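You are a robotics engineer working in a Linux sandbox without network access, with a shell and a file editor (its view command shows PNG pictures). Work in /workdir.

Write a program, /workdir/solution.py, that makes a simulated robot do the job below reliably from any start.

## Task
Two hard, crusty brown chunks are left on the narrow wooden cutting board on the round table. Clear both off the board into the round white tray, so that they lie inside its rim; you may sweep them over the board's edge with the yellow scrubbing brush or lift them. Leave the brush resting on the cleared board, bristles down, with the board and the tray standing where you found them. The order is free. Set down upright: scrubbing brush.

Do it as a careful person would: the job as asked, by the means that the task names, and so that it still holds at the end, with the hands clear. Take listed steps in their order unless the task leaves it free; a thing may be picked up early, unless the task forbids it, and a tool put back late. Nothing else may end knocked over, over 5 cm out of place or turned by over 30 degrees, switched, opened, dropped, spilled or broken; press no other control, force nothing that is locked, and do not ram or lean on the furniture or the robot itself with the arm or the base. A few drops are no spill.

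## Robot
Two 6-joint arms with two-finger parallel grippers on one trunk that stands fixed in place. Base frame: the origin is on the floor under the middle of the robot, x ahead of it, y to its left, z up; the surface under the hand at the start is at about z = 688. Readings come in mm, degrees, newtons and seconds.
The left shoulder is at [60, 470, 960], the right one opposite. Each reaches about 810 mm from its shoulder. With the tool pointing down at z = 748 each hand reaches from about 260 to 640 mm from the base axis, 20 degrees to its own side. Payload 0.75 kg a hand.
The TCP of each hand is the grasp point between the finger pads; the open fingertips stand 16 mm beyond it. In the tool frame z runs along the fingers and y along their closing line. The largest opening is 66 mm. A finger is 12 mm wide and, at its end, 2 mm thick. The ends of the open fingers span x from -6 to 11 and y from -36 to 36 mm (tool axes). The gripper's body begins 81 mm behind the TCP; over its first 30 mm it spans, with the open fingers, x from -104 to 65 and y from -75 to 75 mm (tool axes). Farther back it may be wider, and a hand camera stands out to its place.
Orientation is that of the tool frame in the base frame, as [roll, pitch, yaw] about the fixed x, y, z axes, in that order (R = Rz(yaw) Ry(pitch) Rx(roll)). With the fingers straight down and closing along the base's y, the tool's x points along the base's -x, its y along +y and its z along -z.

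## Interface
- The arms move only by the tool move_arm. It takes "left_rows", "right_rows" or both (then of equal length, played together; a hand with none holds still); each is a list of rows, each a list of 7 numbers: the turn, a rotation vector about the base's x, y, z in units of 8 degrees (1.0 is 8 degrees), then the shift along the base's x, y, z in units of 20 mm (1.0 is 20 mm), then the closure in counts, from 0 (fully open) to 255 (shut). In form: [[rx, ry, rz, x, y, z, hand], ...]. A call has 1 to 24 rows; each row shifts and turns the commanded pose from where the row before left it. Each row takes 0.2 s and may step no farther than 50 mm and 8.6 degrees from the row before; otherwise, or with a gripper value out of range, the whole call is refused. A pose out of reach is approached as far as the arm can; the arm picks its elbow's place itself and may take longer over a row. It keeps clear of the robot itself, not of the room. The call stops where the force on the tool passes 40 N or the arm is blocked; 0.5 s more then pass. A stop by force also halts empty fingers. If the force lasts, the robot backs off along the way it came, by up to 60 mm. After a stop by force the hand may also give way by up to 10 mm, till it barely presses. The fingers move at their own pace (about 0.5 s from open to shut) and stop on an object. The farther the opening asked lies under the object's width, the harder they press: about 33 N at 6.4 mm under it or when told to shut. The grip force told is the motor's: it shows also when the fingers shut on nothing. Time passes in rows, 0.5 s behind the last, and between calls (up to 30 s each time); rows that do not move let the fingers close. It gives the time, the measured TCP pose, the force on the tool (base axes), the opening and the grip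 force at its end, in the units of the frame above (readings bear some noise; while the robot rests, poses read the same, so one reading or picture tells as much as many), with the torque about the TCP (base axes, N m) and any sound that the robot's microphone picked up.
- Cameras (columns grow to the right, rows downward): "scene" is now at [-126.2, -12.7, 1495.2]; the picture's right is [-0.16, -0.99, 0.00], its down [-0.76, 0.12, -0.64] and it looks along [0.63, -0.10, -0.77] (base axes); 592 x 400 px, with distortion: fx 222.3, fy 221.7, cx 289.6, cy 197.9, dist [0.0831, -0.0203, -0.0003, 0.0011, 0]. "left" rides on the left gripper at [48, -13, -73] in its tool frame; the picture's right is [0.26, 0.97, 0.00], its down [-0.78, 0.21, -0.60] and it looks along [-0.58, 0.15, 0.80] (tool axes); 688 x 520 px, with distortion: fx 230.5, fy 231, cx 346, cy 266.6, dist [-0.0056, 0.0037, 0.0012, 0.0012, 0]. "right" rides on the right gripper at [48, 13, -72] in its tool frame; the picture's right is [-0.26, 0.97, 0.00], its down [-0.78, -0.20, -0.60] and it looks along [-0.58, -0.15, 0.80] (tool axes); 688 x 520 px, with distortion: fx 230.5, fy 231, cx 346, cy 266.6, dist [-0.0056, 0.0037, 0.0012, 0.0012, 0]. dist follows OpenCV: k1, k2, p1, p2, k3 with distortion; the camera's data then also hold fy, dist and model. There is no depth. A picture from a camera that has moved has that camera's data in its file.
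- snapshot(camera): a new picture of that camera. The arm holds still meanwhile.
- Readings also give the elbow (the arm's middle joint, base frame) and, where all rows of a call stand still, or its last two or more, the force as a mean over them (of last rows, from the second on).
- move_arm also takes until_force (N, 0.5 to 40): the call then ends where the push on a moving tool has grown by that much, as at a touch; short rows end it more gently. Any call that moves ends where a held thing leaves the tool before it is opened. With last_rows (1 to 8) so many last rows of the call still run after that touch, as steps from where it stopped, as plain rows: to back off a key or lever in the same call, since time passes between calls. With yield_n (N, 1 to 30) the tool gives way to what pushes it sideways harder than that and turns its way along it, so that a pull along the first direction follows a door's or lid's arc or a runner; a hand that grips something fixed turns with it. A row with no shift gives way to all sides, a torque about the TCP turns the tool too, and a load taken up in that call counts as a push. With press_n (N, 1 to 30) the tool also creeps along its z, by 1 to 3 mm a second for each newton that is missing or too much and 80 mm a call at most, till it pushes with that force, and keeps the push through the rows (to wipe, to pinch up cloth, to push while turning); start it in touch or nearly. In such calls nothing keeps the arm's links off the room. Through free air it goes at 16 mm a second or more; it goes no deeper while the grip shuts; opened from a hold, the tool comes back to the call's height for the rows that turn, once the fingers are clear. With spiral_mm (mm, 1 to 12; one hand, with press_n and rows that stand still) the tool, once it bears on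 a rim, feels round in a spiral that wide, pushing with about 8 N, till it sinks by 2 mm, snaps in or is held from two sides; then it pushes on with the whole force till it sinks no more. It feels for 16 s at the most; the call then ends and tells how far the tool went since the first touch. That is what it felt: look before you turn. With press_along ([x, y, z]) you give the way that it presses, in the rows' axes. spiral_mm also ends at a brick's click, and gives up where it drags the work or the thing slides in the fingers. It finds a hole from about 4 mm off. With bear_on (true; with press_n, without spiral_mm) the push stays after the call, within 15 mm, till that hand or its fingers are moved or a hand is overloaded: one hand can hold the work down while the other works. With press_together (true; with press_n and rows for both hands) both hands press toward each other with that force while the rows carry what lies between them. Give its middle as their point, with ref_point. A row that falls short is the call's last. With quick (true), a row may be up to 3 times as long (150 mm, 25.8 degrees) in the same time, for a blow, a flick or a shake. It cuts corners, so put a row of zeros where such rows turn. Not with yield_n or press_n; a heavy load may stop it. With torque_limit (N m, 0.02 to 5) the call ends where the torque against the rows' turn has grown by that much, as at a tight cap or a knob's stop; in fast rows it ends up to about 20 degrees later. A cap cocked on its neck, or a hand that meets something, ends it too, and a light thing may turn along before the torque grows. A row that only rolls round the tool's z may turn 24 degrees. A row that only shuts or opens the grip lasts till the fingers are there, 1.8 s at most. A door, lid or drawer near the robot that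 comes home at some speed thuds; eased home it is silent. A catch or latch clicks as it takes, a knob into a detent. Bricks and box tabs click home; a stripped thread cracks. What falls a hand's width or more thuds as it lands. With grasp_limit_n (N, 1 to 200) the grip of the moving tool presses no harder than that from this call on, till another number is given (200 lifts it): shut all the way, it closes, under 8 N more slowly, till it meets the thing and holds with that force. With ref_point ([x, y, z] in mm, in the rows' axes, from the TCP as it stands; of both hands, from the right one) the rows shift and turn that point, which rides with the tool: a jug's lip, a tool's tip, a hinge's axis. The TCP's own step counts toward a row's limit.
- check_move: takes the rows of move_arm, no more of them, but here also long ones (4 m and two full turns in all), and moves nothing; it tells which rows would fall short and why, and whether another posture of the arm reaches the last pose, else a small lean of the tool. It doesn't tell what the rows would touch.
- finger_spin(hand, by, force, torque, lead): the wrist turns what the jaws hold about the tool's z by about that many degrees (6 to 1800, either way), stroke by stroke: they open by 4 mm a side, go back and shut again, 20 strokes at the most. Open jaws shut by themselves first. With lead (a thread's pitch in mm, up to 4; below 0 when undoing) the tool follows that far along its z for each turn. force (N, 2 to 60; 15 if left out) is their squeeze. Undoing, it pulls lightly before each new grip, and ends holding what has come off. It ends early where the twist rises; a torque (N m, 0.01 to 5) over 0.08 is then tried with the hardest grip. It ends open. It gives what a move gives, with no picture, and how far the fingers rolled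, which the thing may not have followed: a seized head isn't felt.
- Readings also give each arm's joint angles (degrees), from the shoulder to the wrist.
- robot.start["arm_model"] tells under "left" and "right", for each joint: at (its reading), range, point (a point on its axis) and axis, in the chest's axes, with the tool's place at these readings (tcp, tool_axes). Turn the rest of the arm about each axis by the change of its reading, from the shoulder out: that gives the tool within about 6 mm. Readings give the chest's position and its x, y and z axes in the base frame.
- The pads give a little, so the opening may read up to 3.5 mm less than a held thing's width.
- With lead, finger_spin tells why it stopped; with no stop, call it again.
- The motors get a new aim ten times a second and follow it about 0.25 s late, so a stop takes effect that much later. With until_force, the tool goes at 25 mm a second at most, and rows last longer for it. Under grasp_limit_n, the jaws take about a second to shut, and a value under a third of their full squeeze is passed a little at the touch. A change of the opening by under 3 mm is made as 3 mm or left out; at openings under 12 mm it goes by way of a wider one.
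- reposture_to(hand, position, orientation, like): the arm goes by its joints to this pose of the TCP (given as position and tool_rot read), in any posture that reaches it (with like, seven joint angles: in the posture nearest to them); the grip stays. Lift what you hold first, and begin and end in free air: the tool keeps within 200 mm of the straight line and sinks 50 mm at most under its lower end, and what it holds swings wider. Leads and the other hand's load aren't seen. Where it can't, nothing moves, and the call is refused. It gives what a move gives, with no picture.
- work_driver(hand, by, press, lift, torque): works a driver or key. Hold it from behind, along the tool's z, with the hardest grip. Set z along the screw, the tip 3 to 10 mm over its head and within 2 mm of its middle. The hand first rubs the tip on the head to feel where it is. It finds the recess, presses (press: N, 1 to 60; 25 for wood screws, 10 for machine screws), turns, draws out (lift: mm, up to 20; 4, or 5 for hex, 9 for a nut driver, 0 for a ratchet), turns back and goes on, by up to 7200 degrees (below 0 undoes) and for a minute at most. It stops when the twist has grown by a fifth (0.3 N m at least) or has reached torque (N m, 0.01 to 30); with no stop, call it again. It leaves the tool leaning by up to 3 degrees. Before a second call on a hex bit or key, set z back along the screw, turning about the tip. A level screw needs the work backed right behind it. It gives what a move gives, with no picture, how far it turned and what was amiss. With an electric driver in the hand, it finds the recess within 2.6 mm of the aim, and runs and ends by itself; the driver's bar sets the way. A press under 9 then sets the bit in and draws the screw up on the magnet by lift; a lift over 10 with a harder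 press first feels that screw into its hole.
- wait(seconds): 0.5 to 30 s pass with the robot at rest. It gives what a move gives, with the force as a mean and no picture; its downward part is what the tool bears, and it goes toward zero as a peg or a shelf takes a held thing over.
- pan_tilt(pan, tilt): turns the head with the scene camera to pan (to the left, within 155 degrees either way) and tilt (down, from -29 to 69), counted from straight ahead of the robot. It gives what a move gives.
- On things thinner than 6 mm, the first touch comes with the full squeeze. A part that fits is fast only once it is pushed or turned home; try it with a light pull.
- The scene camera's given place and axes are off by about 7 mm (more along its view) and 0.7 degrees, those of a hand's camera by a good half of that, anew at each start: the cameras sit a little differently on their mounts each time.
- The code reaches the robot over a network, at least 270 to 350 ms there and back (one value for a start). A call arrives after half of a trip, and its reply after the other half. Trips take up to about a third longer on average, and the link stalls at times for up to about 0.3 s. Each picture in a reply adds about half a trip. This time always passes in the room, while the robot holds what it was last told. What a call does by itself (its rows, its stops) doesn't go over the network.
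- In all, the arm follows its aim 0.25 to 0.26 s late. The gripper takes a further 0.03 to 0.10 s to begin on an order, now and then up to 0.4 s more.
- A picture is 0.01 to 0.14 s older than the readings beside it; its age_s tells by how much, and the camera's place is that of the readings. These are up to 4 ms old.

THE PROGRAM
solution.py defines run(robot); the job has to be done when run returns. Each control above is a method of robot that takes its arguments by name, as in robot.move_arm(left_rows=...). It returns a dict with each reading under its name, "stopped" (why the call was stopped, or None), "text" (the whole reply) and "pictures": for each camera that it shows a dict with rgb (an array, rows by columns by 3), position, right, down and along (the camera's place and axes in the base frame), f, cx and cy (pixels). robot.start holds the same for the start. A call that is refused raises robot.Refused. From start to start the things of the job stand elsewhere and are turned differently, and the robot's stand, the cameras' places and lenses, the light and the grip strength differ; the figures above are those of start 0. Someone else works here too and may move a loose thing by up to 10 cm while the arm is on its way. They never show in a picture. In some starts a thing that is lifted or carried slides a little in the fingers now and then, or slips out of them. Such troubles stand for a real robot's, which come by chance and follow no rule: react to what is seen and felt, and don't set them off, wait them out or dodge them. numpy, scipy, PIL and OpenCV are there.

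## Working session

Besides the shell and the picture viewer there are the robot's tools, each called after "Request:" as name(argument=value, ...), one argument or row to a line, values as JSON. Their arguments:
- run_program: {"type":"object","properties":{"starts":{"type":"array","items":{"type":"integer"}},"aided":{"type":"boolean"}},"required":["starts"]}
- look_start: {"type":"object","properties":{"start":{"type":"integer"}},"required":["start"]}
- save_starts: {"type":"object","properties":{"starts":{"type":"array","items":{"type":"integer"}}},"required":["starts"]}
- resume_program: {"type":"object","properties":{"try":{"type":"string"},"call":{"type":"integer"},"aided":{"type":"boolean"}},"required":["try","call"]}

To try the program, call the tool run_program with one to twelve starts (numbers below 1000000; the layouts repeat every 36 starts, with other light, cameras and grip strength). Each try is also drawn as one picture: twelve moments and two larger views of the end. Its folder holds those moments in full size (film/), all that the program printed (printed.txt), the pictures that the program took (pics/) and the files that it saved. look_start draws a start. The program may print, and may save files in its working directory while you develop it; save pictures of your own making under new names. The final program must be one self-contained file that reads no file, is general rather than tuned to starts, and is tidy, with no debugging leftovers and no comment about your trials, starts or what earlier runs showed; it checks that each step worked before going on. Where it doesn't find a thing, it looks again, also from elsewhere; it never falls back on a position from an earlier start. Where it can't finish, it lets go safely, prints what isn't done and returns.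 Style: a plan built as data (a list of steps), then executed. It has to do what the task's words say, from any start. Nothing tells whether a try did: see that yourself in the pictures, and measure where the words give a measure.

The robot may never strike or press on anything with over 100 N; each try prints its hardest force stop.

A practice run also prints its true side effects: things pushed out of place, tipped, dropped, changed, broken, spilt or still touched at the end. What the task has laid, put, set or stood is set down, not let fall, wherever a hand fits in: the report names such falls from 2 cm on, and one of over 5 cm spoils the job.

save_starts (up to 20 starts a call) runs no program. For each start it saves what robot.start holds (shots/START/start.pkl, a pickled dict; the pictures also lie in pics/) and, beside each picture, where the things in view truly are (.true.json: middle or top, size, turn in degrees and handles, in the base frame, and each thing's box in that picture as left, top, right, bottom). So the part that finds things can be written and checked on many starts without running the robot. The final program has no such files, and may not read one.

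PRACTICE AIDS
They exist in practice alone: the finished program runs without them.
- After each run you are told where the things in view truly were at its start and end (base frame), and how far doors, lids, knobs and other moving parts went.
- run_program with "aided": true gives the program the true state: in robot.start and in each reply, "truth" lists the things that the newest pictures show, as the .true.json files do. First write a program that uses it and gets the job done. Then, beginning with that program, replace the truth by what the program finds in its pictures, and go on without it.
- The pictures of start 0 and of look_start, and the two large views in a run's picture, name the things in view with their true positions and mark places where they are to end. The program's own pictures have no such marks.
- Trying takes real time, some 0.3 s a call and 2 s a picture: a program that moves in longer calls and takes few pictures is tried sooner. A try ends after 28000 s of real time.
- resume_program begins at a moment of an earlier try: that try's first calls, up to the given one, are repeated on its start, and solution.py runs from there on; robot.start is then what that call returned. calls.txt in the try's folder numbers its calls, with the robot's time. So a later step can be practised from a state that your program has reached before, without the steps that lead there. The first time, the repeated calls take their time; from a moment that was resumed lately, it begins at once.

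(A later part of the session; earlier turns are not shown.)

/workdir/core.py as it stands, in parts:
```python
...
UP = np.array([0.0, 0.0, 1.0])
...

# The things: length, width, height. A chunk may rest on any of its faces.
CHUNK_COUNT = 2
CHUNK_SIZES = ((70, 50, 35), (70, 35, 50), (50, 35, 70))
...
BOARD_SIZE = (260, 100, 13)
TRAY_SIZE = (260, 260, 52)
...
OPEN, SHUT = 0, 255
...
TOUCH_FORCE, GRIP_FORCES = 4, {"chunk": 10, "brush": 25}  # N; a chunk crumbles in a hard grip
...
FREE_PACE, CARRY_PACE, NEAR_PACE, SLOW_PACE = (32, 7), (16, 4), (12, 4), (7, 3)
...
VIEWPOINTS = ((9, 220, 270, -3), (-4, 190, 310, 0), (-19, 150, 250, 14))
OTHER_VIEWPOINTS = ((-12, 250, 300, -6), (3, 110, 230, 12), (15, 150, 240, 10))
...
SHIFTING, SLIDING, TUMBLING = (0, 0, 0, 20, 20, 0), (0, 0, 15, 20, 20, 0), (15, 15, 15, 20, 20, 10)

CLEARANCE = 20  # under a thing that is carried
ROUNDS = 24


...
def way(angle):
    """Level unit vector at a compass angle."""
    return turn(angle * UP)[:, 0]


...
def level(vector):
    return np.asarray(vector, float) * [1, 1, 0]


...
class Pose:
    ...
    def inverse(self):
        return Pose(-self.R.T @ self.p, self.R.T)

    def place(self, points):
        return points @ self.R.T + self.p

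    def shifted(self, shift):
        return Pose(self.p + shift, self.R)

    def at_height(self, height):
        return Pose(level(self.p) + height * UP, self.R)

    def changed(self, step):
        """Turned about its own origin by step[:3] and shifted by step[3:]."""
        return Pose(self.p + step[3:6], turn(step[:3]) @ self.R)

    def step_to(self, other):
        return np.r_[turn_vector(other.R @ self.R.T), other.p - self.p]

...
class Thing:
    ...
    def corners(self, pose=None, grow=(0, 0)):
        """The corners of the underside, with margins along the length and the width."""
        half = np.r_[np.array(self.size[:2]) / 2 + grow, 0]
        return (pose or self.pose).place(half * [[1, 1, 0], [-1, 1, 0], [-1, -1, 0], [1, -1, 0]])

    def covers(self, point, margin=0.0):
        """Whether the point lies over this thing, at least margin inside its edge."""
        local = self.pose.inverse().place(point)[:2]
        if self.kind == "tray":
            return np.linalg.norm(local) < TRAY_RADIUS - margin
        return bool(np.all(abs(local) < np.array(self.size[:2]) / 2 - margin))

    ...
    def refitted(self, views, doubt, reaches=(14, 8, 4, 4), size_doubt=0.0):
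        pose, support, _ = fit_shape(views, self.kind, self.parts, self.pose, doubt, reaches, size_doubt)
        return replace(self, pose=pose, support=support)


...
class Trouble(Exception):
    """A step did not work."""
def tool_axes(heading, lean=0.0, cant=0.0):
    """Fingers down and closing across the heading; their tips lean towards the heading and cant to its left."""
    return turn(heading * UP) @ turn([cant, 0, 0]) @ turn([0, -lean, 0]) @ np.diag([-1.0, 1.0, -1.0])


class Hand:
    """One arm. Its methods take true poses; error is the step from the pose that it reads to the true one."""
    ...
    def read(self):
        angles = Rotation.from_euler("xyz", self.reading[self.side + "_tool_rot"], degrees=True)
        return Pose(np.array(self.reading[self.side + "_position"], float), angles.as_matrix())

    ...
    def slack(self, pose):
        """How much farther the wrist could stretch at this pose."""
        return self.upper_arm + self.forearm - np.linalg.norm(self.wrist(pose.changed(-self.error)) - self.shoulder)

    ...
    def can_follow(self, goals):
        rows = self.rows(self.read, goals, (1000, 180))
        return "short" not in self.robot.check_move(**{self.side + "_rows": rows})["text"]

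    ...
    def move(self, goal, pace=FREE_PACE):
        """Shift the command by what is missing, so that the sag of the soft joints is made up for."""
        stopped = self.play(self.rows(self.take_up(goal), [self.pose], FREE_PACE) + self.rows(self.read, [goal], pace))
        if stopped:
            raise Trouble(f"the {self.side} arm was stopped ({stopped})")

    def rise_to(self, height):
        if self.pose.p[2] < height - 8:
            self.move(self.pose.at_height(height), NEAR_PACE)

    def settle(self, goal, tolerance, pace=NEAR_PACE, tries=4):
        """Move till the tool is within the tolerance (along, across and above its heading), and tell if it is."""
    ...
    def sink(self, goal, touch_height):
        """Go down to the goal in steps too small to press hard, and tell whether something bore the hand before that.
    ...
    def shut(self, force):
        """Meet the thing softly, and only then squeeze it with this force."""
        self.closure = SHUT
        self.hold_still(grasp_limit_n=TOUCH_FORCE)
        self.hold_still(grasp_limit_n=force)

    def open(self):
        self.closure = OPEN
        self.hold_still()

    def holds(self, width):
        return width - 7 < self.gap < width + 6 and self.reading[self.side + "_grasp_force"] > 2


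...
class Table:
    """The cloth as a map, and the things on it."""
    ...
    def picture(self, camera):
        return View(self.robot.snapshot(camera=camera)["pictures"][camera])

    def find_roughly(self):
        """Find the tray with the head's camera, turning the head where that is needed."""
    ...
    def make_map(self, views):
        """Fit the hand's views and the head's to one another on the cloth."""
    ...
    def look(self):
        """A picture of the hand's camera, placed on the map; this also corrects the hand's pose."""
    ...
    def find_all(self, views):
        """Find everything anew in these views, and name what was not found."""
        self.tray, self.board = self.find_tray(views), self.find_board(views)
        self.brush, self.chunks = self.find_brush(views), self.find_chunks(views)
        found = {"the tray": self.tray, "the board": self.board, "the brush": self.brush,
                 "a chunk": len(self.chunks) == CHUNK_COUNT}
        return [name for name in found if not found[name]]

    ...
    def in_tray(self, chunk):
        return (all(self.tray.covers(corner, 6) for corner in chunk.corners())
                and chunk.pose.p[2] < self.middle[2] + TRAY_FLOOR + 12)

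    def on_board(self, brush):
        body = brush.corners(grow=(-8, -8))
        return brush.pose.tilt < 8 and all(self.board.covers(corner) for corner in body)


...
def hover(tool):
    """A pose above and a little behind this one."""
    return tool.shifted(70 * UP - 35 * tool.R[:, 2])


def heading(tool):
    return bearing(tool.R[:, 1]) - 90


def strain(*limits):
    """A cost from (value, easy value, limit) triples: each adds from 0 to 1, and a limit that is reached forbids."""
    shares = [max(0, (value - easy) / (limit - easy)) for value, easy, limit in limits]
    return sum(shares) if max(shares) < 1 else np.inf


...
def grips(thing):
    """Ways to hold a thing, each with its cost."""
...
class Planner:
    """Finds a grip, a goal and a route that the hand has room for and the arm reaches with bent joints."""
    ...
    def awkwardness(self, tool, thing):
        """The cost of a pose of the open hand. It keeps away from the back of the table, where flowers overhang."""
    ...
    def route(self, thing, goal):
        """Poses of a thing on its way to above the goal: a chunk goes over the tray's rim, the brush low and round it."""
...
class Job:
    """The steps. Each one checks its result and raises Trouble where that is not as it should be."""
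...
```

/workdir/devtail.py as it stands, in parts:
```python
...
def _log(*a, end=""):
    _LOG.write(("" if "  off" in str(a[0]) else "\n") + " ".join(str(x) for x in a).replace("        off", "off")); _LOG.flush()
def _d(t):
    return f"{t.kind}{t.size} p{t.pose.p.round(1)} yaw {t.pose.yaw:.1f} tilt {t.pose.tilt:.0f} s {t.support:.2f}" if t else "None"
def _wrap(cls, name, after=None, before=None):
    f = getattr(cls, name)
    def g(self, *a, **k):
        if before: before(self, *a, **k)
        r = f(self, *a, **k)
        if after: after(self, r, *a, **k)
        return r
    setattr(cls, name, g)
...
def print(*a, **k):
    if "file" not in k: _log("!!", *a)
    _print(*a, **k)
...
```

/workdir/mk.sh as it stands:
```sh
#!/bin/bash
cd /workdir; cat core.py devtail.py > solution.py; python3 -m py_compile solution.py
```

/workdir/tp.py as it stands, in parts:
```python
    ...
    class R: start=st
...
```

```bash
cd /workdir && sed -n 800,1110p core.py; cat devtail.py
```

```text
    @property
    def width(self):
        return HANDLE_WIDTH if self.thing.kind == "brush" else self.thing.size[1]


def hover(tool):
    """A pose above and a little behind this one."""
    return tool.shifted(70 * UP - 35 * tool.R[:, 2])


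def heading(tool):
    return bearing(tool.R[:, 1]) - 90


def strain(*limits):
    """A cost from (value, easy value, limit) triples: each adds from 0 to 1, and a limit that is reached forbids."""
    shares = [max(0, (value - easy) / (limit - easy)) for value, easy, limit in limits]
    return sum(shares) if max(shares) < 1 else np.inf


def cheapest(options):
    """The (cost, option) pairs that are allowed, by rising cost."""
    return sorted((option for option in options if option[0] < np.inf), key=lambda option: option[0])


def grips(thing):
    """Ways to hold a thing, each with its cost."""
    if thing.kind == "brush":
        point, best_lean, span = np.array(BRUSH_GRIP, float), 14, 100
        options = itertools.product(range(2, 57, 6), (0, 8, -8, 15, -15, 22, -22, 29, -29), (0, -18, -36))
    else:
        point, best_lean, span = (thing.size[2] - CHUNK_GRIP_DEPTH) * UP, 20, 40
        options = itertools.product(range(-30, 34, 5), (0,), (0, 12, -12))
    return [(strain((abs(lean - best_lean), 0, 100), (abs(cant), 0, 50), (abs(along), 0, span)),
             Pose(point + along * way(flip), tool_axes(flip, lean, cant)))
            for lean, cant, along in options for flip in (0, 180)]


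class Planner:
    """Finds a grip, a goal and a route that the hand has room for and the arm reaches with bent joints."""

    def __init__(self, table, hand):
        self.table, self.hand = table, hand

    def transfer(self, thing):
        for transfer in self.transfers(thing)[:60]:
            down = [hover(transfer.grasp), transfer.grasp.shifted(-8 * UP)]
            across = [pose @ transfer.grip for pose in self.route(thing, transfer.goal)]
            if self.hand.can_follow(down + across + [transfer.release.shifted(-12 * UP)]):
                return transfer
        raise Trouble(f"no grip takes the {thing.kind} to its place")

    def transfers(self, thing):
        """Each grip with its two best goals, the easiest first."""
        goals = self.tray_goals(thing) if thing.kind == "chunk" else self.board_goals(thing)
        found = []
        for grip_cost, grip in grips(thing):
            grip_cost += self.awkwardness(thing.pose @ grip, thing)
            if grip_cost < np.inf:
                found += cheapest((grip_cost + cost + self.awkwardness(goal @ grip, thing), Transfer(thing, grip, goal))
                                  for cost, goal in goals if self.faces_away(goal @ grip))[:2]
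        return [transfer for _, transfer in cheapest(found)]

    def faces_away(self, tool):
        return abs(wrap(heading(tool) - self.hand.outward(tool.p))) < 135

    def awkwardness(self, tool, thing):
        """The cost of a pose of the open hand. It keeps away from the back of the table, where flowers overhang."""
        table, hand = self.table, self.hand
        if not self.faces_away(tool):
            return np.inf
        points = tool.place(hand.shape)
        past_tray = (points - table.tray.pose.p) @ way(bearing(table.tray.pose.p - table.board.pose.p))
        return strain((hand.slack(tool), 36, 6), (hand.bend(tool), 10, 3), (table.room(points, thing), 4, -4),
                      (past_tray.max(), 28, 70))

    def is_free(self, thing, goal):
        others = [other.corners() for other in self.table.others(thing) if other.kind in ("chunk", "brush")]
        return not any(overlap(thing.corners(goal, (8, 8)), other) for other in others)

    def tray_goals(self, chunk):
        """Places on the tray's flat floor, each with its cost; best beside the middle, to leave room for the other chunk.

        Tipping the chunk a little lets the hand lean more than it could where it took it.
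        """
        middle = self.table.tray.pose.p + TRAY_FLOOR * UP
        outward = self.hand.outward(middle)
        side = way(outward + 90) * (1 if wrap(self.hand.outward(chunk.pose.p) - outward) > 0 else -1)
        goals = []
        for back, across, flip in itertools.product(range(12, 70, 10), (0, 20, -20, 40, -40, 55, -55, 70, -70), (0, 180)):
            spot = middle - back * way(outward) + across * side
            goal = Pose(spot, turn((outward + flip) * UP))
            radius = np.linalg.norm(chunk.corners(goal) - middle, axis=1).max()
            cost = strain((radius, TRAY_FLAT_RADIUS, TRAY_FLAT_RADIUS + 15), (abs(across), 40, -1), (across < 0, 0, 20))
            if cost < np.inf and self.is_free(chunk, goal):
                goals += [(cost + tip / 50, goal.changed(np.r_[-tip * way(outward + 90), 0, 0, chunk.size[0] / 2 * np.radians(tip)]))
                          for tip in (0, 5, 10, 15)]
        return goals

    def board_goals(self, brush):
        """The middle of the board, lengthwise either way round; best the way that follows the tray's curve."""
        board, tray = self.table.board.pose, self.table.tray.pose.p
        goals = [Pose(board.p + BOARD_SIZE[2] * UP, turn((board.yaw + flip) * UP)) for flip in (0, 180)]
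        swing = wrap(bearing(board.p - tray) - bearing(brush.pose.p - tray))
        return [(abs(wrap(goal.yaw - brush.pose.yaw - swing)) / 2000, goal) for goal in goals if self.is_free(brush, goal)]

    def route(self, thing, goal):
        """Poses of a thing on its way to above the goal: a chunk goes over the tray's rim, the brush low and round it."""
        start, tray = thing.pose, self.table.tray
        over = thing.kind == "chunk" or tray.covers(start.p, -10)
        height = tray.pose.p[2] + (TRAY_SIZE[2] if over else BOARD_SIZE[2]) + CLEARANCE

        def raised(pose):
            return pose.shifted((height - thing.corners(pose)[:, 2].min()) * UP)

        poses = [start.at_height(max(raised(start).p[2], start.p[2] + 10))]
        count = 1 + int(np.linalg.norm(level(goal.p - start.p)) // (90 if over else 55))
        for share in np.arange(0, count + 1) / count:
            pose = raised(start.changed(share * start.step_to(goal)))
            away = way(bearing(pose.p - tray.pose.p))
            while not over and share < 1 and self.distance_to_tray(thing, pose) < 22:
                pose = pose.shifted(4 * away)
            if share > 0 or np.linalg.norm(level(pose.p - start.p)) > 5:
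                poses.append(pose)
        return poses

    def distance_to_tray(self, thing, pose):
        local = abs(pose.inverse().place(self.table.tray.pose.p)[:2])
        return np.linalg.norm(np.maximum(local - np.array(thing.size[:2]) / 2, 0)) - TRAY_RADIUS


class Job:
    """The steps. Each one checks its result and raises Trouble where that is not as it should be."""

    def __init__(self, robot):
        self.left, self.hand = Hand(robot, "left"), Hand(robot, "right")
        self.table = Table(robot, self.hand)
        self.planner = Planner(self.table, self.hand)
        self.transfer = self.origin = None
        self.surveyed = False
        self.undone = "the things have not been found"

    def make_room(self):
        """Draw both hands back, out of the head's view of the table."""
        for hand in (self.left, self.hand):
            outward = hand.outward(hand.pose.p)
            hand.move(Pose(hand.shoulder + 230 * way(outward) + 100 * UP, tool_axes(outward)))

    def viewpoint(self, swing, short, height, lean):
        """A pose above the table: swung about the shoulder from the tray, and short of the tray's distance."""
        hand, middle = self.hand, self.table.middle
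        outward = hand.outward(middle) + swing
        distance = np.linalg.norm(level(middle - hand.shoulder)) - short
        pose = Pose(hand.shoulder + distance * way(outward), tool_axes(outward, lean)).at_height(middle[2] + height)
        return pose.shifted(min(0, hand.slack(pose) - 50) * way(outward))

    def tour(self, viewpoints, look):
        views = []
        for viewpoint in viewpoints:
            self.hand.move(self.viewpoint(*viewpoint))
            views.append(look())
        return views

    def survey(self):
        """Find all things, looking again from elsewhere for any that is missing."""
        table, self.surveyed = self.table, False
        if table.maps:
            views = self.tour(VIEWPOINTS, table.look)
        else:
            self.make_room()
            table.find_roughly()
            views = self.tour(VIEWPOINTS, lambda: table.picture(self.hand.side))
            table.make_map(views)
        missing = table.find_all(views)
        if missing:
            missing = table.find_all(self.tour(OTHER_VIEWPOINTS, table.look) + views[-1:])
        if missing:
            raise Trouble("not found: " + ", ".join(missing))
        self.surveyed = True
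        self.undone = ", ".join([f"{sum(not table.in_tray(chunk) for chunk in table.chunks)} chunk(s) not in the tray",
                                 f"the brush {'is' if table.on_board(table.brush) else 'is not'} on the board"])

    def choose_grip(self, thing):
        self.transfer = self.planner.transfer(thing)

    def recheck(self, thing):
        """Look at the thing from where the hand is and bring its pose up to date."""
        seen = thing.refitted([self.table.look()], SLIDING, (24, 14, 8, 6))
        step = thing.pose.step_to(seen.pose)
        along, across = way(thing.pose.yaw), way(thing.pose.yaw + 90)
        if seen.support < 0.45 or abs(step[3:] @ along) > 22 or abs(step[3:] @ across) > 15 or abs(step[2]) > 15:
            raise Trouble(f"the {thing.kind} is no longer where it was")
        if thing.kind == "brush":  # from close by, its ends do not show well
            step[3:] = step[3:] @ across * across
        thing.pose = thing.pose.changed(step)

    def approach(self, thing):
        """Bring the open fingertips to just above the thing, by sight."""
        hand, transfer = self.hand, self.transfer
        above = hover(transfer.grasp)
        hand.rise_to(above.p[2] + 20)
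        hand.move(above.shifted(25 * UP))
        hand.move(above)
        self.recheck(thing)
        for height in (58, 42):
            hand.settle(transfer.grasp.shifted(height * UP), (8, 3, 6), tries=2)
            self.recheck(thing)
        if not hand.settle(transfer.grasp.shifted(35 * UP), (7, 2.5, 5)):
            raise Trouble(f"the hand does not settle above the {thing.kind}")

    def take(self, thing):
        hand, transfer = self.hand, self.transfer
        hand.sink(transfer.grasp, transfer.grasp.p[2])
        if hand.pose.p[2] > transfer.grasp.p[2] + 7:
            raise Trouble(f"the fingers do not get down round the {thing.kind}")
        self.recheck(thing)
        hand.shut(GRIP_FORCES[thing.kind])
        self.check_hold(thing)
        self.origin = thing.pose
        grip = thing.pose.inverse() @ hand.pose
        transfer.grip = Pose(grip.p * [1, 0, 1], grip.R)

    def check_hold(self, thing):
        if not self.hand.holds(self.transfer.width):
            raise Trouble(f"the {thing.kind} is not in the grip")

    def carry(self, thing):
        hand, transfer = self.hand, self.transfer
        for pose in self.planner.route(thing, transfer.goal):
            tool = pose @ transfer.grip
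            hand.move(tool, CARRY_PACE)
            if hand.pose.p[2] < tool.p[2] - 5:
                hand.move(tool, CARRY_PACE)
            self.check_hold(thing)

    def set_down(self, thing):
        """Lower the thing till it bears on what is under it, open, and draw the hand up."""
        hand, transfer = self.hand, self.transfer
        self.table.look()
        release = transfer.release
        if thing.kind == "brush":  # its round handle may or may not have rolled square with the fingers
            cant = np.degrees(np.arcsin(release.R[2, 1]))
            release = release.changed(np.r_[-cant / 2 * way(heading(release)), 0, 0, 0])
        hand.settle(release.shifted(18 * UP), (5, 4, 8), tries=3)
        self.check_hold(thing)
        if not hand.sink(release.shifted(-18 * UP), release.p[2]):
            raise Trouble(f"nothing bears the {thing.kind}")
        self.check_hold(thing)
        thing.pose = self.table.standing(hand.pose @ transfer.grip.inverse())
        hand.open()
        hand.rise_to(hand.pose.p[2] + 45)
        hand.move(hover(release).shifted(-30 * way(hand.outward(release.p))))

    def is_holding(self):
        return self.hand.closure == SHUT and self.hand.holds(self.transfer.width)

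    def turn_back(self, thing):
        """Make the place that the thing came from its goal; this is tried once."""
        self.transfer.goal, self.origin = self.origin, None
        thing.pose = self.hand.pose @ self.transfer.grip.inverse()

    def let_go(self):
        """Set down whatever is held where it is, open, and rise clear of the table."""
        hand, table = self.hand, self.table
        if self.is_holding():
            hand.sink(hand.pose.at_height(table.middle[2] + 15), table.middle[2] + 70)
        if hand.gap > 10:
            hand.open()
        if table.maps:
            hand.rise_to(table.middle[2] + 150)
        hand.open()

    def misplaced(self):
        """The chunks that are not in the tray or, once they all are, the brush if it is not on the board."""
        table = self.table
        chunks = [chunk for chunk in table.chunks if not table.in_tray(chunk)]
        return chunks or ([] if table.on_board(table.brush) else [table.brush])


def build_plan(job):
    """The next steps, as (action, arguments); the last one looks at the result. Empty when the job is done."""
    look_again = [(job.let_go, ()), (job.survey, ())]
    if job.is_holding() and job.origin:
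        return [(action, (job.transfer.thing,)) for action in (job.turn_back, job.carry, job.set_down)] + look_again
    if not job.surveyed:
        return look_again
    handling = (job.choose_grip, job.approach, job.take, job.carry, job.set_down)
    steps = [(action, (thing,)) for thing in job.misplaced() for action in handling]
    return steps and steps + [(job.survey, ())]


def execute(job, plan, refusal):
    """Run the steps up to the first that fails; after that, nothing is taken as known."""
    try:
        for action, arguments in plan:
            action(*arguments)
    except (Trouble, refusal) as trouble:
        print("Trouble:", trouble)
        job.surveyed = False


def run(robot):
    job = Job(robot)
    for _ in range(ROUNDS):
        execute(job, build_plan(job), robot.Refused)
        if not build_plan(job):
            print("Done: both chunks lie in the tray and the brush stands on the board.")
            return
    execute(job, [(job.let_go, ())], robot.Refused)
    print("Not done:", job.undone)


# ---- development recorder
import pickle, time, traceback
_LOG = open("dev.txt", "w")
_REC = []
def _log(*a, end=""):
    _LOG.write(("" if "  off" in str(a[0]) else "\n") + " ".join(str(x) for x in a).replace("        off", "off")); _LOG.flush()
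def _d(t):
    return f"{t.kind}{t.size} p{t.pose.p.round(1)} yaw {t.pose.yaw:.1f} tilt {t.pose.tilt:.0f} s {t.support:.2f}" if t else "None"
def _wrap(cls, name, after=None, before=None):
    f = getattr(cls, name)
    def g(self, *a, **k):
        if before: before(self, *a, **k)
        r = f(self, *a, **k)
        if after: after(self, r, *a, **k)
        return r
    setattr(cls, name, g)
def _play(s, r, rows, **k):
    R = s.reading
    _log(f"   play#{_N[0]} {len(rows)} t{R['clock']} true{s.pose.p.round(1)} lag{(s.read.p - s.aim.p).round(1)} Fz{R[s.side + '_wrist_force'][2]} gap{s.gap}/{R[s.side + '_grasp_force']} {r or ''} {[l for l in R['text'].splitlines() if 'sound' in l or 'thud' in l or 'heard' in l] or ''}", end="")
_wrap(Hand, "play", _play)
_wrap(Table, "look", lambda s, r: (_log("   look err", s.hand.error.round(1), "n", _AG[-1]), _REC.append((_N[0], r.pose.p, r.pose.R))))
_wrap(Table, "make_map", lambda s, r, v: (_log("   map", s.middle.round(1), _AG[-1], s.hand.error.round(1), s.mount.p.round(1), s.white.round())))
_wrap(Table, "find_all", lambda s, r, v: _log("   found\n      " + "\n      ".join(_d(t) for t in [s.tray, s.board, s.brush, *s.chunks]), r))
_wrap(Thing, "refitted", lambda s, r, v, *a, **k: _log("   refit", _d(r), s.pose.step_to(r.pose).round(1)) if len(v) == 1 else None)
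_AG = []
_av = align_views
def align_views(*a):
    r = _av(*a); _AG.append(r[1]); return r
for _n in [n for n in ("survey", "choose_grip", "approach", "take", "carry", "set_down", "let_go", "check_place", "aim_again", "lift", "nudge", "stand_up") if hasattr(Job, n)]:
    _wrap(Job, _n, before=lambda s, *a, _n=_n: _log("==", _n, _d(a[0]) if a else ""))
_wrap(Job, "choose_grip", lambda s, r, t: _log("   grip", s.transfer.grip.p, s.transfer.grip.R[:, 2].round(2), "tilt", round(180 - s.transfer.grip.tilt), "goal", s.transfer.goal.p.round(), round(s.transfer.goal.yaw), "slack", round(s.hand.slack(s.transfer.grasp)), round(s.hand.slack(s.transfer.release))))
_wrap(Hand, "move", lambda s, r, g, *a, **k: _log("        off", g.step_to(s.pose).round(0)))
_wrap(Job, "carry", lambda s, r, t: s.table.picture("scene"))
_N = [0]
class _Robot:
    def __init__(s, r):
        s._r = r; s.start = r.start; s.Refused = r.Refused; s.calls = [("start", {}, r.start)]
    def __getattr__(s, n):
        f = getattr(s._r, n)
        def g(**k):
            _N[0] += 1; r = f(**k); s.calls.append((n, k, r))
            if n == "check_move" and "short" in r["text"]: _log("   check:", r["text"][:130])
            return r
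        return g
_run = run
_print = print
def print(*a, **k):
    if "file" not in k: _log("!!", *a)
    _print(*a, **k)
def run(robot):
    r = _Robot(robot)
    try:
        _run(r)
    finally:
        pickle.dump(r.calls, open("calls.pkl", "wb"))
```

```bash
cd /workdir && cp core.py core_v3.py && python3 - <<'EOF'
import re
s = open('core.py').read()

s = s.replace('''CLEARANCE = 20  # under a thing that is carried
ROUNDS = 24
''', '''CLEARANCES = {"chunk": 30, "brush": 24}  # under a thing that is carried; it may slide down in the fingers
ROUNDS = 20  # how often the plan is built anew, at the most
''')
s = s.replace("(TRAY_SIZE[2] if over else BOARD_SIZE[2]) + CLEARANCE\n", "(TRAY_SIZE[2] if over else BOARD_SIZE[2]) + CLEARANCES[thing.kind]\n")

s = s.replace('''        body = brush.corners(grow=(-8, -8))
        return brush.pose.tilt < 8 and all(self.board.covers(corner) for corner in body)
''', '''        return brush.pose.tilt < 8 and all(self.board.covers(corner, 2) for corner in brush.corners())

    def misplaced(self, kind):
        if kind == "chunk":
            return [chunk for chunk in self.chunks if not self.in_tray(chunk)]
        return [] if self.on_board(self.brush) else [self.brush]
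''')

s = s.replace('''    def transfer(self, thing):
        for transfer in self.transfers(thing)[:60]:
            down = [hover(transfer.grasp), transfer.grasp.shifted(-8 * UP)]
            across = [pose @ transfer.grip for pose in self.route(thing, transfer.goal)]
            if self.hand.can_follow(down + across + [transfer.release.shifted(-12 * UP)]):
                return transfer
        raise Trouble(f"no grip takes the {thing.kind} to its place")
''', '''    def transfer(self, thing):
        """The easiest transfer that the arm can follow, or None."""
        for transfer in self.transfers(thing)[:60]:
            down = [hover(transfer.grasp), transfer.grasp.shifted(-8 * UP)]
            across = [pose @ transfer.grip for pose in self.route(thing, transfer.goal)]
            if self.hand.can_follow(down + across + [transfer.release.shifted(-12 * UP)]):
                return transfer
        return None
''')
s = s.replace('''        found = []
        for grip_cost, grip in grips(thing):
            grip_cost += self.awkwardness(thing.pose @ grip, thing)
''', '''        body = self.hand.shape[self.hand.shape[:, 2] < -60]
        found = []
        for grip_cost, grip in grips(thing):
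            grasp = thing.pose @ grip
            grip_cost += self.awkwardness(grasp, thing) + strain((thing.distance(grasp.place(body)), 8, -2))
''')

i = s.index('class Job:')
s = s[:i] + '''class Job:
    """The steps. Each one checks its result and raises Trouble where that is not as it should be."""

    def __init__(self, robot):
        self.left, self.hand = Hand(robot, "left"), Hand(robot, "right")
        self.table = Table(robot, self.hand)
        self.planner = Planner(self.table, self.hand)
        self.map_viewpoints = itertools.cycle((VIEWPOINTS, OTHER_VIEWPOINTS))
        self.transfer = self.origin = None
        self.surveyed = False
        self.undone = "the things have not been found"

    @property
    def thing(self):
        return self.transfer.thing

    def make_room(self):
        """Draw both hands back, out of the head's view of the table."""
        for hand in (self.left, self.hand):
            outward = hand.outward(hand.pose.p)
            hand.move(Pose(hand.shoulder + 230 * way(outward) + 100 * UP, tool_axes(outward)))

    def viewpoint(self, swing, short, height, lean):
        """A pose above the table: swung about the shoulder from the tray, and short of the tray's distance."""
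        hand, middle = self.hand, self.table.middle
        outward = hand.outward(middle) + swing
        distance = np.linalg.norm(level(middle - hand.shoulder)) - short
        pose = Pose(hand.shoulder + distance * way(outward), tool_axes(outward, lean)).at_height(middle[2] + height)
        return pose.shifted(min(0, hand.slack(pose) - 50) * way(outward))

    def tour(self, viewpoints, look):
        views = []
        for viewpoint in viewpoints:
            self.hand.move(self.viewpoint(*viewpoint))
            views.append(look())
        return views

    def survey(self):
        """Find all things, looking again from elsewhere for any that is missing."""
        table, self.surveyed = self.table, False
        if table.maps:
            views = self.tour(VIEWPOINTS, table.look)
        else:
            self.make_room()
            table.find_roughly()
            views = self.tour(next(self.map_viewpoints), lambda: table.picture(self.hand.side))
            table.make_map(views)
        missing = table.find_all(views)
        if missing:
            missing = table.find_all(self.tour(OTHER_VIEWPOINTS, table.look) + views[-1:])
        if missing:
            raise Trouble("not found: " + ", ".join(missing))
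        self.surveyed = True
        self.undone = ", ".join(f"a {kind} is not {place}" for kind, place in PLACES.items() for _ in table.misplaced(kind))

    def choose(self, kind):
        """Pick a thing of this kind that is not yet in its place, and a way to take it there."""
        transfers = (self.planner.transfer(thing) for thing in self.table.misplaced(kind))
        self.transfer = next(filter(None, transfers), None)
        if not self.transfer:
            raise Trouble(f"no grip takes the {kind} to its place")

    def recheck(self):
        """Look at the thing from where the hand is and bring its pose up to date."""
        thing = self.thing
        seen = thing.refitted([self.table.look()], SLIDING, (24, 14, 8, 6))
        step = thing.pose.step_to(seen.pose)
        along, across = way(thing.pose.yaw), way(thing.pose.yaw + 90)
        if seen.support < 0.45 or abs(step[3:] @ along) > 22 or abs(step[3:] @ across) > 15 or abs(step[2]) > 15:
            raise Trouble(f"the {thing.kind} is no longer where it was")
        if thing.kind == "brush":  # from close by, its ends do not show well
            step[3:] = step[3:] @ across * across
        thing.pose = thing.pose.changed(step)

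    def approach(self):
        """Bring the open fingertips to just above the thing, by sight."""
        hand, transfer = self.hand, self.transfer
        above = hover(transfer.grasp)
        hand.rise_to(above.p[2] + 20)
        hand.move(above.shifted(25 * UP))
        hand.move(above)
        self.recheck()
        for height in (58, 42):
            hand.settle(transfer.grasp.shifted(height * UP), (8, 3, 6), tries=2)
            self.recheck()
        if not hand.settle(transfer.grasp.shifted(35 * UP), (7, 2.5, 5)):
            raise Trouble(f"the hand does not settle above the {self.thing.kind}")

    def take(self):
        hand, transfer, thing = self.hand, self.transfer, self.thing
        hand.sink(transfer.grasp, transfer.grasp.p[2])
        if hand.pose.p[2] > transfer.grasp.p[2] + 7:
            raise Trouble(f"the fingers do not get down round the {thing.kind}")
        self.recheck()
        hand.shut(GRIP_FORCES[thing.kind])
        self.check_hold()
        self.origin = thing.pose
        grip = thing.pose.inverse() @ hand.pose
        transfer.grip = Pose(grip.p * [1, 0, 1], grip.R)

    def is_holding(self):
        return self.hand.closure == SHUT and self.hand.holds(self.transfer.width)

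    def check_hold(self):
        if not self.is_holding():
            raise Trouble(f"the {self.thing.kind} is not in the grip")

    def carry(self):
        hand, transfer = self.hand, self.transfer
        for pose in self.planner.route(self.thing, transfer.goal):
            tool = pose @ transfer.grip
            hand.move(tool, CARRY_PACE)
            if hand.pose.p[2] < tool.p[2] - 5:
                hand.move(tool, CARRY_PACE)
            self.check_hold()

    def set_down(self):
        """Lower the thing till it bears on what is under it, open, and draw the hand up."""
        hand, release = self.hand, self.transfer.release
        self.table.look()
        if self.thing.kind == "brush":  # its round handle may or may not have rolled square with the fingers
            cant = np.degrees(np.arcsin(release.R[2, 1]))
            release = release.changed(np.r_[-cant / 2 * way(heading(release)), 0, 0, 0])
        hand.settle(release.shifted(24 * UP), (5, 4, 8), tries=3)
        self.check_hold()
        if not hand.sink(release.shifted(-24 * UP), release.p[2]):
            raise Trouble(f"nothing bears the {self.thing.kind}")
        self.check_hold()
        hand.open()
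        hand.rise_to(hand.pose.p[2] + 45)
        hand.move(hover(release).shifted(-30 * way(hand.outward(release.p))))

    def check_place(self, kind, left):
        """No more than so many things of this kind may still be out of their place."""
        if len(self.table.misplaced(kind)) > left:
            raise Trouble(f"the {kind} is not {PLACES[kind]}")

    def turn_back(self):
        """Make the place that the thing came from its goal; this is tried once."""
        self.transfer.goal, self.origin = self.origin, None
        self.thing.pose = self.hand.pose @ self.transfer.grip.inverse()

    def let_go(self):
        """Set down whatever is held where it is, open, and rise clear of the table."""
        hand, table = self.hand, self.table
        if self.is_holding():
            hand.sink(hand.pose.at_height(table.middle[2] + 15), table.middle[2] + 70)
        if hand.gap > 10:
            hand.open()
        if table.maps:
            hand.rise_to(table.middle[2] + 150)
        hand.open()


def build_plan(job):
    """The steps that are left to do, each as a name and its arguments. Empty when the job is done."""
    if job.is_holding() and job.origin:
        return [("turn_back",), ("carry",), ("set_down",), ("survey",)]
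    if not job.surveyed:
        return [("let_go",), ("survey",)]
    plan = []
    for kind in PLACES:
        for left in reversed(range(len(job.table.misplaced(kind)))):
            plan += [("choose", kind), ("approach",), ("take",), ("carry",), ("set_down",),
                     ("survey",), ("check_place", kind, left)]
    return plan


def execute(job, plan, refusal):
    """Run the steps up to the first that fails; after that, nothing is taken as known."""
    try:
        for name, *arguments in plan:
            getattr(job, name)(*arguments)
    except (Trouble, refusal) as trouble:
        print(f"Trouble in {name}: {trouble}")
        job.surveyed = False


def run(robot):
    job = Job(robot)
    for _ in range(ROUNDS):
        execute(job, build_plan(job), robot.Refused)
        if not build_plan(job):
            print("Done: both chunks lie in the tray and the brush stands on the board.")
            return
    execute(job, [("let_go",)], robot.Refused)
    print("Not done:", job.undone or "the result could not be checked")
'''
s = s.replace('''# The things: length, width, height. A chunk may rest on any of its faces.
''', '''PLACES = {"chunk": "in the tray", "brush": "on the board"}  # in the order of the work

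# The things: length, width, height. A chunk may rest on any of its faces.
''')
open('core.py','w').write(s)

d = open('devtail.py').read()
d = d.replace('''("survey", "choose_grip", "approach", "take", "carry", "set_down", "let_go", "check_place", "aim_again", "lift", "nudge", "stand_up")''', '''("survey", "choose", "approach", "take", "carry", "set_down", "let_go", "check_place", "turn_back")''')
d = d.replace('''_log("==", _n, _d(a[0]) if a else ""))''', '''_log("==", _n, a or "", _d(s.thing) if _n in ("approach", "take", "carry", "set_down") else ""))''')
d = d.replace('_wrap(Job, "choose_grip", ', '_wrap(Job, "choose", ')
d = d.replace('_wrap(Job, "carry", lambda s, r, t: s.table.picture("scene"))\n', '')
open('devtail.py','w').write(d)
EOF
./mk.sh; cat tp.py; cat tq.py; python3 tp.py 0 2 25
```

```text
# planner offline on true layouts
from lay import *
import time,sys
def setup(s):
    d=layout(s); st=pickle.load(open(f'shots/{s}/start.pkl','rb'))
    class R: start=st
    h=Hand(R,'right'); t=Table(R,h)
    def th(kind,size,x,z): return Thing(kind,size,Pose(np.array([*x['centre'][:2],z],float),turn(x['yaw']*UP)))
    t.tray=th('tray',TRAY_SIZE,d['round tray'],699); t.board=th('board',BOARD_SIZE,d['fruit board'],699); t.brush=th('brush',BRUSH_SIZE,d['scrubbing brush'],699)
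    t.chunks=[th('chunk',CHUNK_SIZES[0],x,712) for _,x in sorted(d['chunks'].items(),reverse=True)][:2]; t.middle=t.tray.pose.p.copy()
    return d,h,t,Planner(t,h)
def desc(h,t,x,d):
    T=t.tray.pose.p; o=h.outward(T); rel=(x.goal.p-T)@turn(o*UP)
    b=d['fabric flower bouquet']; bp=Pose(np.array(b['centre']),turn(b['yaw']*UP))
    gap=min(np.max(abs(bp.inverse().place(p.place(h.shape))[:,:2])-np.array(b['size'][:2])/2,axis=1).min() for p in (x.grasp,x.release))
    return f"[{x.thing.kind} grip {180-x.grasp.tilt:.0f}/{x.grip.p[0]:.0f}/c{np.degrees(np.arcsin(x.grip.R[2,1])):.0f} rel {180-x.release.tilt:.0f} at {rel[:2].round()} sl {h.slack(x.grasp):.0f},{h.slack(x.release):.0f} b {h.bend(x.grasp):.0f},{h.bend(x.release):.0f} bq {gap:.0f}]"
if __name__=='__main__':
  for s in map(int,sys.argv[1:]):
    d,h,t,P=setup(s); out=[]; t0=time.time()
    for th in (*t.chunks,t.brush):
        X=P.transfers(th); out.append(desc(h,t,X[0],d)); th.pose=t.standing(X[0].goal)
    print(s,*out,round(time.time()-t0,1))
from tp import *
def free_spot(t,th,pose,T):
    c=th.corners(pose,(-8,-4)); centre=T+[3,-19,0]
    if np.linalg.norm(level(c-centre),axis=1).max()>300: return False
    if P.distance_to_tray(th,pose)<0: return False
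    if th.kind=='brush' and overlap(c,t.board.corners()): return False
    v=abs(pose.inverse().place(T+[217,84,0])[:2]); 
    return np.linalg.norm(np.maximum(v-np.array(th.size[:2])/2,0))>66
for s in map(int,sys.argv[1:]):
    d,h,t,P=setup(s); T=t.tray.pose.p
    for c in t.chunks: c.pose=t.standing(P.transfers(c)[0].goal)
    b=t.brush; p0=b.pose; print('start',s,(p0.p-T).round(),round(p0.yaw))
    for r in (60,100):
      for a in range(0,360,15):
        b.pose=p0.shifted(r*way(a))
        if not free_spot(t,b,b.pose,T): continue
        X=P.transfers(b)
        print('   ',r,a,((b.pose.p-T)@turn(46*UP))[:2].round(),desc(h,t,X[0],d) if X else 'NONE')
0 [chunk grip 20/0/c0 rel 25 at [-42. -40.] sl 191,48 b 18,37 bq 1] [chunk grip 25/0/c0 rel 25 at [-42.  40.] sl 179,46 b 15,38 bq 10] [brush grip 14/-3/c0 rel 14 at [-195.   17.] sl 63,104 b 50,61 bq 30] 2.2
2 [chunk grip 20/0/c0 rel 25 at [-42. -40.] sl 191,48 b 18,37 bq 1] [chunk grip 25/0/c0 rel 25 at [-42.  40.] sl 179,46 b 15,38 bq 10] [brush grip 20/-3/c15 rel 20 at [-195.   17.] sl 39,152 b 54,39 bq 36] 2.1
25 [chunk grip 20/0/c0 rel 25 at [-42. -40.] sl 240,97 b 11,27 bq 0] [chunk grip 20/0/c0 rel 25 at [-42.  40.] sl 210,97 b 17,27 bq 12] [brush grip 20/-3/c0 rel 20 at [-194.   20.] sl 77,147 b 40,57 bq -4] 2.2
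```

Request:
run_program(
  starts=[15,20,17,19,23,22,24,26],
)

```text
start 15: the program ran to its end; ended at 225 s after 143 calls; force stops 0; side effects: none; picture: runs/016_start15/film.png
truly, at the start (base frame, mm): panela block middle [340.0, -141.0, 730.0], turned -135.0 degrees; coffee tray top [425.0, 48.0, 705.0], turned -135.0 degrees; panela block middle [255.0, -56.0, 730.0], turned -135.0 degrees; scrubbing brush middle [521.0, -159.0, 741.0], turned -135.0 degrees; fruit board middle [297.0, -99.0, 706.0], turned -45.0 degrees; fabric flower bouquet middle [585.0, 112.0, 941.0], turned -134.0 degrees; round tray middle [425.0, 48.0, 726.0], turned -135.0 degrees; glass vase middle [642.0, 132.0, 800.0], turned -135.0 degrees
truly, at the end (base frame, mm): panela block middle [433.0, -5.0, 723.0], turned -124.0 degrees; coffee tray top [425.0, 48.0, 705.0], turned -135.0 degrees; panela block middle [370.0, 46.0, 723.0], turned -125.0 degrees; scrubbing brush middle [297.0, -97.0, 754.0], turned 136.0 degrees; fruit board middle [297.0, -99.0, 706.0], turned -45.0 degrees; round tray middle [425.0, 48.0, 726.0], turned -135.0 degrees; fabric flower bouquet middle [585.0, 112.0, 941.0], turned -134.0 degrees; glass vase middle [642.0, 132.0, 800.0], turned -135.0 degrees; wicker basket middle [785.0, -445.0, 931.0], turned -135.0 degrees
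Done: both chunks lie in the tray and the brush stands on the board.

start 20: the program ran to its end; ended at 224 s after 139 calls; force stops 0; side effects: none; picture: runs/016_start20/film.png
truly, at the start (base frame, mm): panela block middle [375.0, -106.0, 730.0], turned -135.0 degrees; coffee tray top [460.0, 84.0, 705.0], turned -135.0 degrees; panela block middle [290.0, -21.0, 730.0], turned -135.0 degrees; scrubbing brush middle [582.0, -96.0, 741.0], turned -135.0 degrees; fruit board middle [332.0, -64.0, 706.0], turned -45.0 degrees; fabric flower bouquet middle [621.0, 147.0, 941.0], turned -134.0 degrees; round tray middle [460.0, 84.0, 726.0], turned -135.0 degrees
truly, at the end (base frame, mm): panela block middle [471.0, 26.0, 723.0], turned -125.0 degrees; coffee tray top [460.0, 84.0, 705.0], turned -135.0 degrees; panela block middle [404.0, 77.0, 723.0], turned -126.0 degrees; scrubbing brush middle [334.0, -63.0, 754.0], turned 135.0 degrees; fruit board middle [333.0, -63.0, 706.0], turned -45.0 degrees; round tray middle [460.0, 84.0, 726.0], turned -135.0 degrees; fabric flower bouquet middle [621.0, 147.0, 941.0], turned -134.0 degrees; wicker basket middle [820.0, -410.0, 931.0], turned -135.0 degrees; glass vase middle [677.0, 168.0, 800.0], turned -135.0 degrees
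Done: both chunks lie in the tray and the brush stands on the board.

start 17: the program ran to its end; ended at 213 s after 136 calls; force stops 0; side effects: none; picture: runs/016_start17/film.png
truly, at the start (base frame, mm): panela block middle [446.0, -177.0, 730.0], turned -135.0 degrees; coffee tray top [531.0, 13.0, 705.0], turned -135.0 degrees; panela block middle [361.0, -92.0, 730.0], turned -135.0 degrees; scrubbing brush middle [653.0, -167.0, 741.0], turned -135.0 degrees; fruit board middle [403.0, -134.0, 706.0], turned -45.0 degrees; round tray middle [531.0, 13.0, 726.0], turned -135.0 degrees; fabric flower bouquet middle [692.0, 77.0, 941.0], turned -134.0 degrees; glass vase middle [748.0, 97.0, 800.0], turned -135.0 degrees
truly, at the end (base frame, mm): panela block middle [532.0, -42.0, 723.0], turned -133.0 degrees; coffee tray top [531.0, 13.0, 705.0], turned -135.0 degrees; panela block middle [475.0, 13.0, 723.0], turned -135.0 degrees; scrubbing brush middle [399.0, -142.0, 754.0], turned 133.0 degrees; fruit board middle [403.0, -134.0, 706.0], turned -45.0 degrees; round tray middle [531.0, 13.0, 726.0], turned -135.0 degrees; fabric flower bouquet middle [692.0, 77.0, 941.0], turned -134.0 degrees; wicker basket middle [891.0, -481.0, 931.0], turned -135.0 degrees; glass vase middle [748.0, 97.0, 800.0], turned -135.0 degrees
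Done: both chunks lie in the tray and the brush stands on the board.

start 19: the program ran to its end; ended at 283 s after 178 calls; force stops 0; side effects: none; picture: runs/016_start19/film.png
truly, at the start (base frame, mm): panela block middle [410.0, -141.0, 730.0], turned -135.0 degrees; coffee tray top [495.0, 48.0, 705.0], turned -135.0 degrees; panela block middle [325.0, -56.0, 730.0], turned -135.0 degrees; scrubbing brush middle [618.0, -132.0, 741.0], turned -135.0 degrees; fruit board middle [368.0, -99.0, 706.0], turned -45.0 degrees; fabric flower bouquet middle [656.0, 112.0, 941.0], turned -134.0 degrees; round tray middle [495.0, 48.0, 726.0], turned -135.0 degrees
truly, at the end (base frame, mm): panela block middle [503.0, -6.0, 723.0], turned -129.0 degrees; coffee tray top [495.0, 48.0, 705.0], turned -135.0 degrees; panela block middle [440.0, 47.0, 723.0], turned -130.0 degrees; scrubbing brush middle [369.0, -100.0, 754.0], turned 135.0 degrees; fruit board middle [368.0, -99.0, 706.0], turned -45.0 degrees; round tray middle [495.0, 48.0, 726.0], turned -135.0 degrees; fabric flower bouquet middle [656.0, 112.0, 941.0], turned -134.0 degrees; wicker basket middle [856.0, -445.0, 931.0], turned -135.0 degrees; glass vase middle [713.0, 132.0, 800.0], turned -135.0 degrees
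Trouble in carry: the right arm was stopped (stopped in row 6 (right hand): the held thing left the tool; the commanded pose is now the measured one)
Trouble in approach: the brush is no longer where it was
Done: both chunks lie in the tray and the brush stands on the board.

start 23: the program ran to its end; ended at 219 s after 139 calls; force stops 0; side effects: none; picture: runs/016_start23/film.png
truly, at the start (base frame, mm): panela block middle [410.0, -141.0, 730.0], turned -135.0 degrees; coffee tray top [495.0, 48.0, 705.0], turned -135.0 degrees; panela block middle [325.0, -56.0, 730.0], turned -135.0 degrees; scrubbing brush middle [618.0, -132.0, 741.0], turned -135.0 degrees; fruit board middle [368.0, -99.0, 706.0], turned -45.0 degrees; round tray middle [495.0, 48.0, 726.0], turned -135.0 degrees; fabric flower bouquet middle [656.0, 112.0, 941.0], turned -134.0 degrees; glass vase middle [713.0, 132.0, 800.0], turned -135.0 degrees
truly, at the end (base frame, mm): panela block middle [500.0, -9.0, 723.0], turned -130.0 degrees; coffee tray top [495.0, 49.0, 705.0], turned -135.0 degrees; panela block middle [440.0, 44.0, 723.0], turned -130.0 degrees; scrubbing brush middle [369.0, -100.0, 754.0], turned 135.0 degrees; fruit board middle [368.0, -99.0, 706.0], turned -45.0 degrees; round tray middle [495.0, 49.0, 726.0], turned -135.0 degrees; fabric flower bouquet middle [656.0, 112.0, 941.0], turned -134.0 degrees; wicker basket middle [856.0, -445.0, 931.0], turned -135.0 degrees; glass vase middle [713.0, 132.0, 800.0], turned -135.0 degrees
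Done: both chunks lie in the tray and the brush stands on the board.

start 22: the program ran to its end; ended at 216 s after 143 calls; force stops 0; side effects: none; picture: runs/016_start22/film.png
truly, at the start (base frame, mm): panela block middle [340.0, -141.0, 730.0], turned -135.0 degrees; coffee tray top [425.0, 48.0, 705.0], turned -135.0 degrees; panela block middle [255.0, -56.0, 730.0], turned -135.0 degrees; scrubbing brush middle [547.0, -132.0, 741.0], turned -135.0 degrees; fruit board middle [297.0, -99.0, 706.0], turned -45.0 degrees; fabric flower bouquet middle [585.0, 112.0, 941.0], turned -134.0 degrees; round tray middle [425.0, 48.0, 726.0], turned -135.0 degrees; glass vase middle [642.0, 132.0, 800.0], turned -135.0 degrees
truly, at the end (base frame, mm): panela block middle [435.0, -8.0, 723.0], turned -125.0 degrees; coffee tray top [425.0, 48.0, 705.0], turned -135.0 degrees; panela block middle [375.0, 47.0, 723.0], turned -125.0 degrees; scrubbing brush middle [291.0, -102.0, 754.0], turned 136.0 degrees; fruit board middle [297.0, -99.0, 706.0], turned -45.0 degrees; fabric flower bouquet middle [585.0, 112.0, 941.0], turned -134.0 degrees; round tray middle [425.0, 48.0, 726.0], turned -135.0 degrees; wicker basket middle [785.0, -445.0, 931.0], turned -135.0 degrees; glass vase middle [642.0, 132.0, 800.0], turned -135.0 degrees
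Done: both chunks lie in the tray and the brush stands on the board.

start 24: the program ran to its end; ended at 268 s after 168 calls; force stops 0; side effects: none; picture: runs/016_start24/film.png
truly, at the start (base frame, mm): panela block middle [375.0, -106.0, 730.0], turned -135.0 degrees; coffee tray top [460.0, 84.0, 705.0], turned -135.0 degrees; panela block middle [290.0, -21.0, 730.0], turned -135.0 degrees; scrubbing brush middle [582.0, -96.0, 741.0], turned -135.0 degrees; fruit board middle [332.0, -64.0, 706.0], turned -45.0 degrees; round tray middle [460.0, 84.0, 726.0], turned -135.0 degrees; fabric flower bouquet middle [621.0, 147.0, 941.0], turned -134.0 degrees; glass vase middle [677.0, 168.0, 800.0], turned -135.0 degrees
truly, at the end (base frame, mm): panela block middle [468.0, 29.0, 723.0], turned -126.0 degrees; coffee tray top [460.0, 84.0, 705.0], turned -135.0 degrees; panela block middle [404.0, 78.0, 723.0], turned -126.0 degrees; scrubbing brush middle [333.0, -64.0, 754.0], turned 136.0 degrees; fruit board middle [333.0, -63.0, 706.0], turned -45.0 degrees; round tray middle [460.0, 84.0, 726.0], turned -135.0 degrees; fabric flower bouquet middle [621.0, 147.0, 941.0], turned -134.0 degrees; wicker basket middle [820.0, -410.0, 931.0], turned -135.0 degrees; glass vase middle [677.0, 168.0, 800.0], turned -135.0 degrees
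Trouble in carry: the brush is not in the grip
Done: both chunks lie in the tray and the brush stands on the board.

start 26: the program ran to its end; ended at 225 s after 137 calls; force stops 0; side effects: none; picture: runs/016_start26/film.png
truly, at the start (base frame, mm): panela block middle [410.0, -141.0, 730.0], turned -135.0 degrees; coffee tray top [495.0, 48.0, 705.0], turned -135.0 degrees; panela block middle [325.0, -56.0, 730.0], turned -135.0 degrees; scrubbing brush middle [618.0, -132.0, 741.0], turned -135.0 degrees; fruit board middle [368.0, -99.0, 706.0], turned -45.0 degrees; fabric flower bouquet middle [656.0, 112.0, 941.0], turned -134.0 degrees; round tray middle [495.0, 48.0, 726.0], turned -135.0 degrees; glass vase middle [713.0, 132.0, 800.0], turned -135.0 degrees
truly, at the end (base frame, mm): panela block middle [500.0, -6.0, 723.0], turned -129.0 degrees; coffee tray top [495.0, 48.0, 705.0], turned -135.0 degrees; panela block middle [438.0, 47.0, 723.0], turned -129.0 degrees; scrubbing brush middle [370.0, -98.0, 754.0], turned 135.0 degrees; fruit board middle [368.0, -99.0, 706.0], turned -45.0 degrees; round tray middle [495.0, 48.0, 726.0], turned -135.0 degrees; fabric flower bouquet middle [656.0, 112.0, 941.0], turned -134.0 degrees; wicker basket middle [856.0, -445.0, 931.0], turned -135.0 degrees; glass vase middle [713.0, 132.0, 800.0], turned -135.0 degrees
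Done: both chunks lie in the tray and the brush stands on the board.
```

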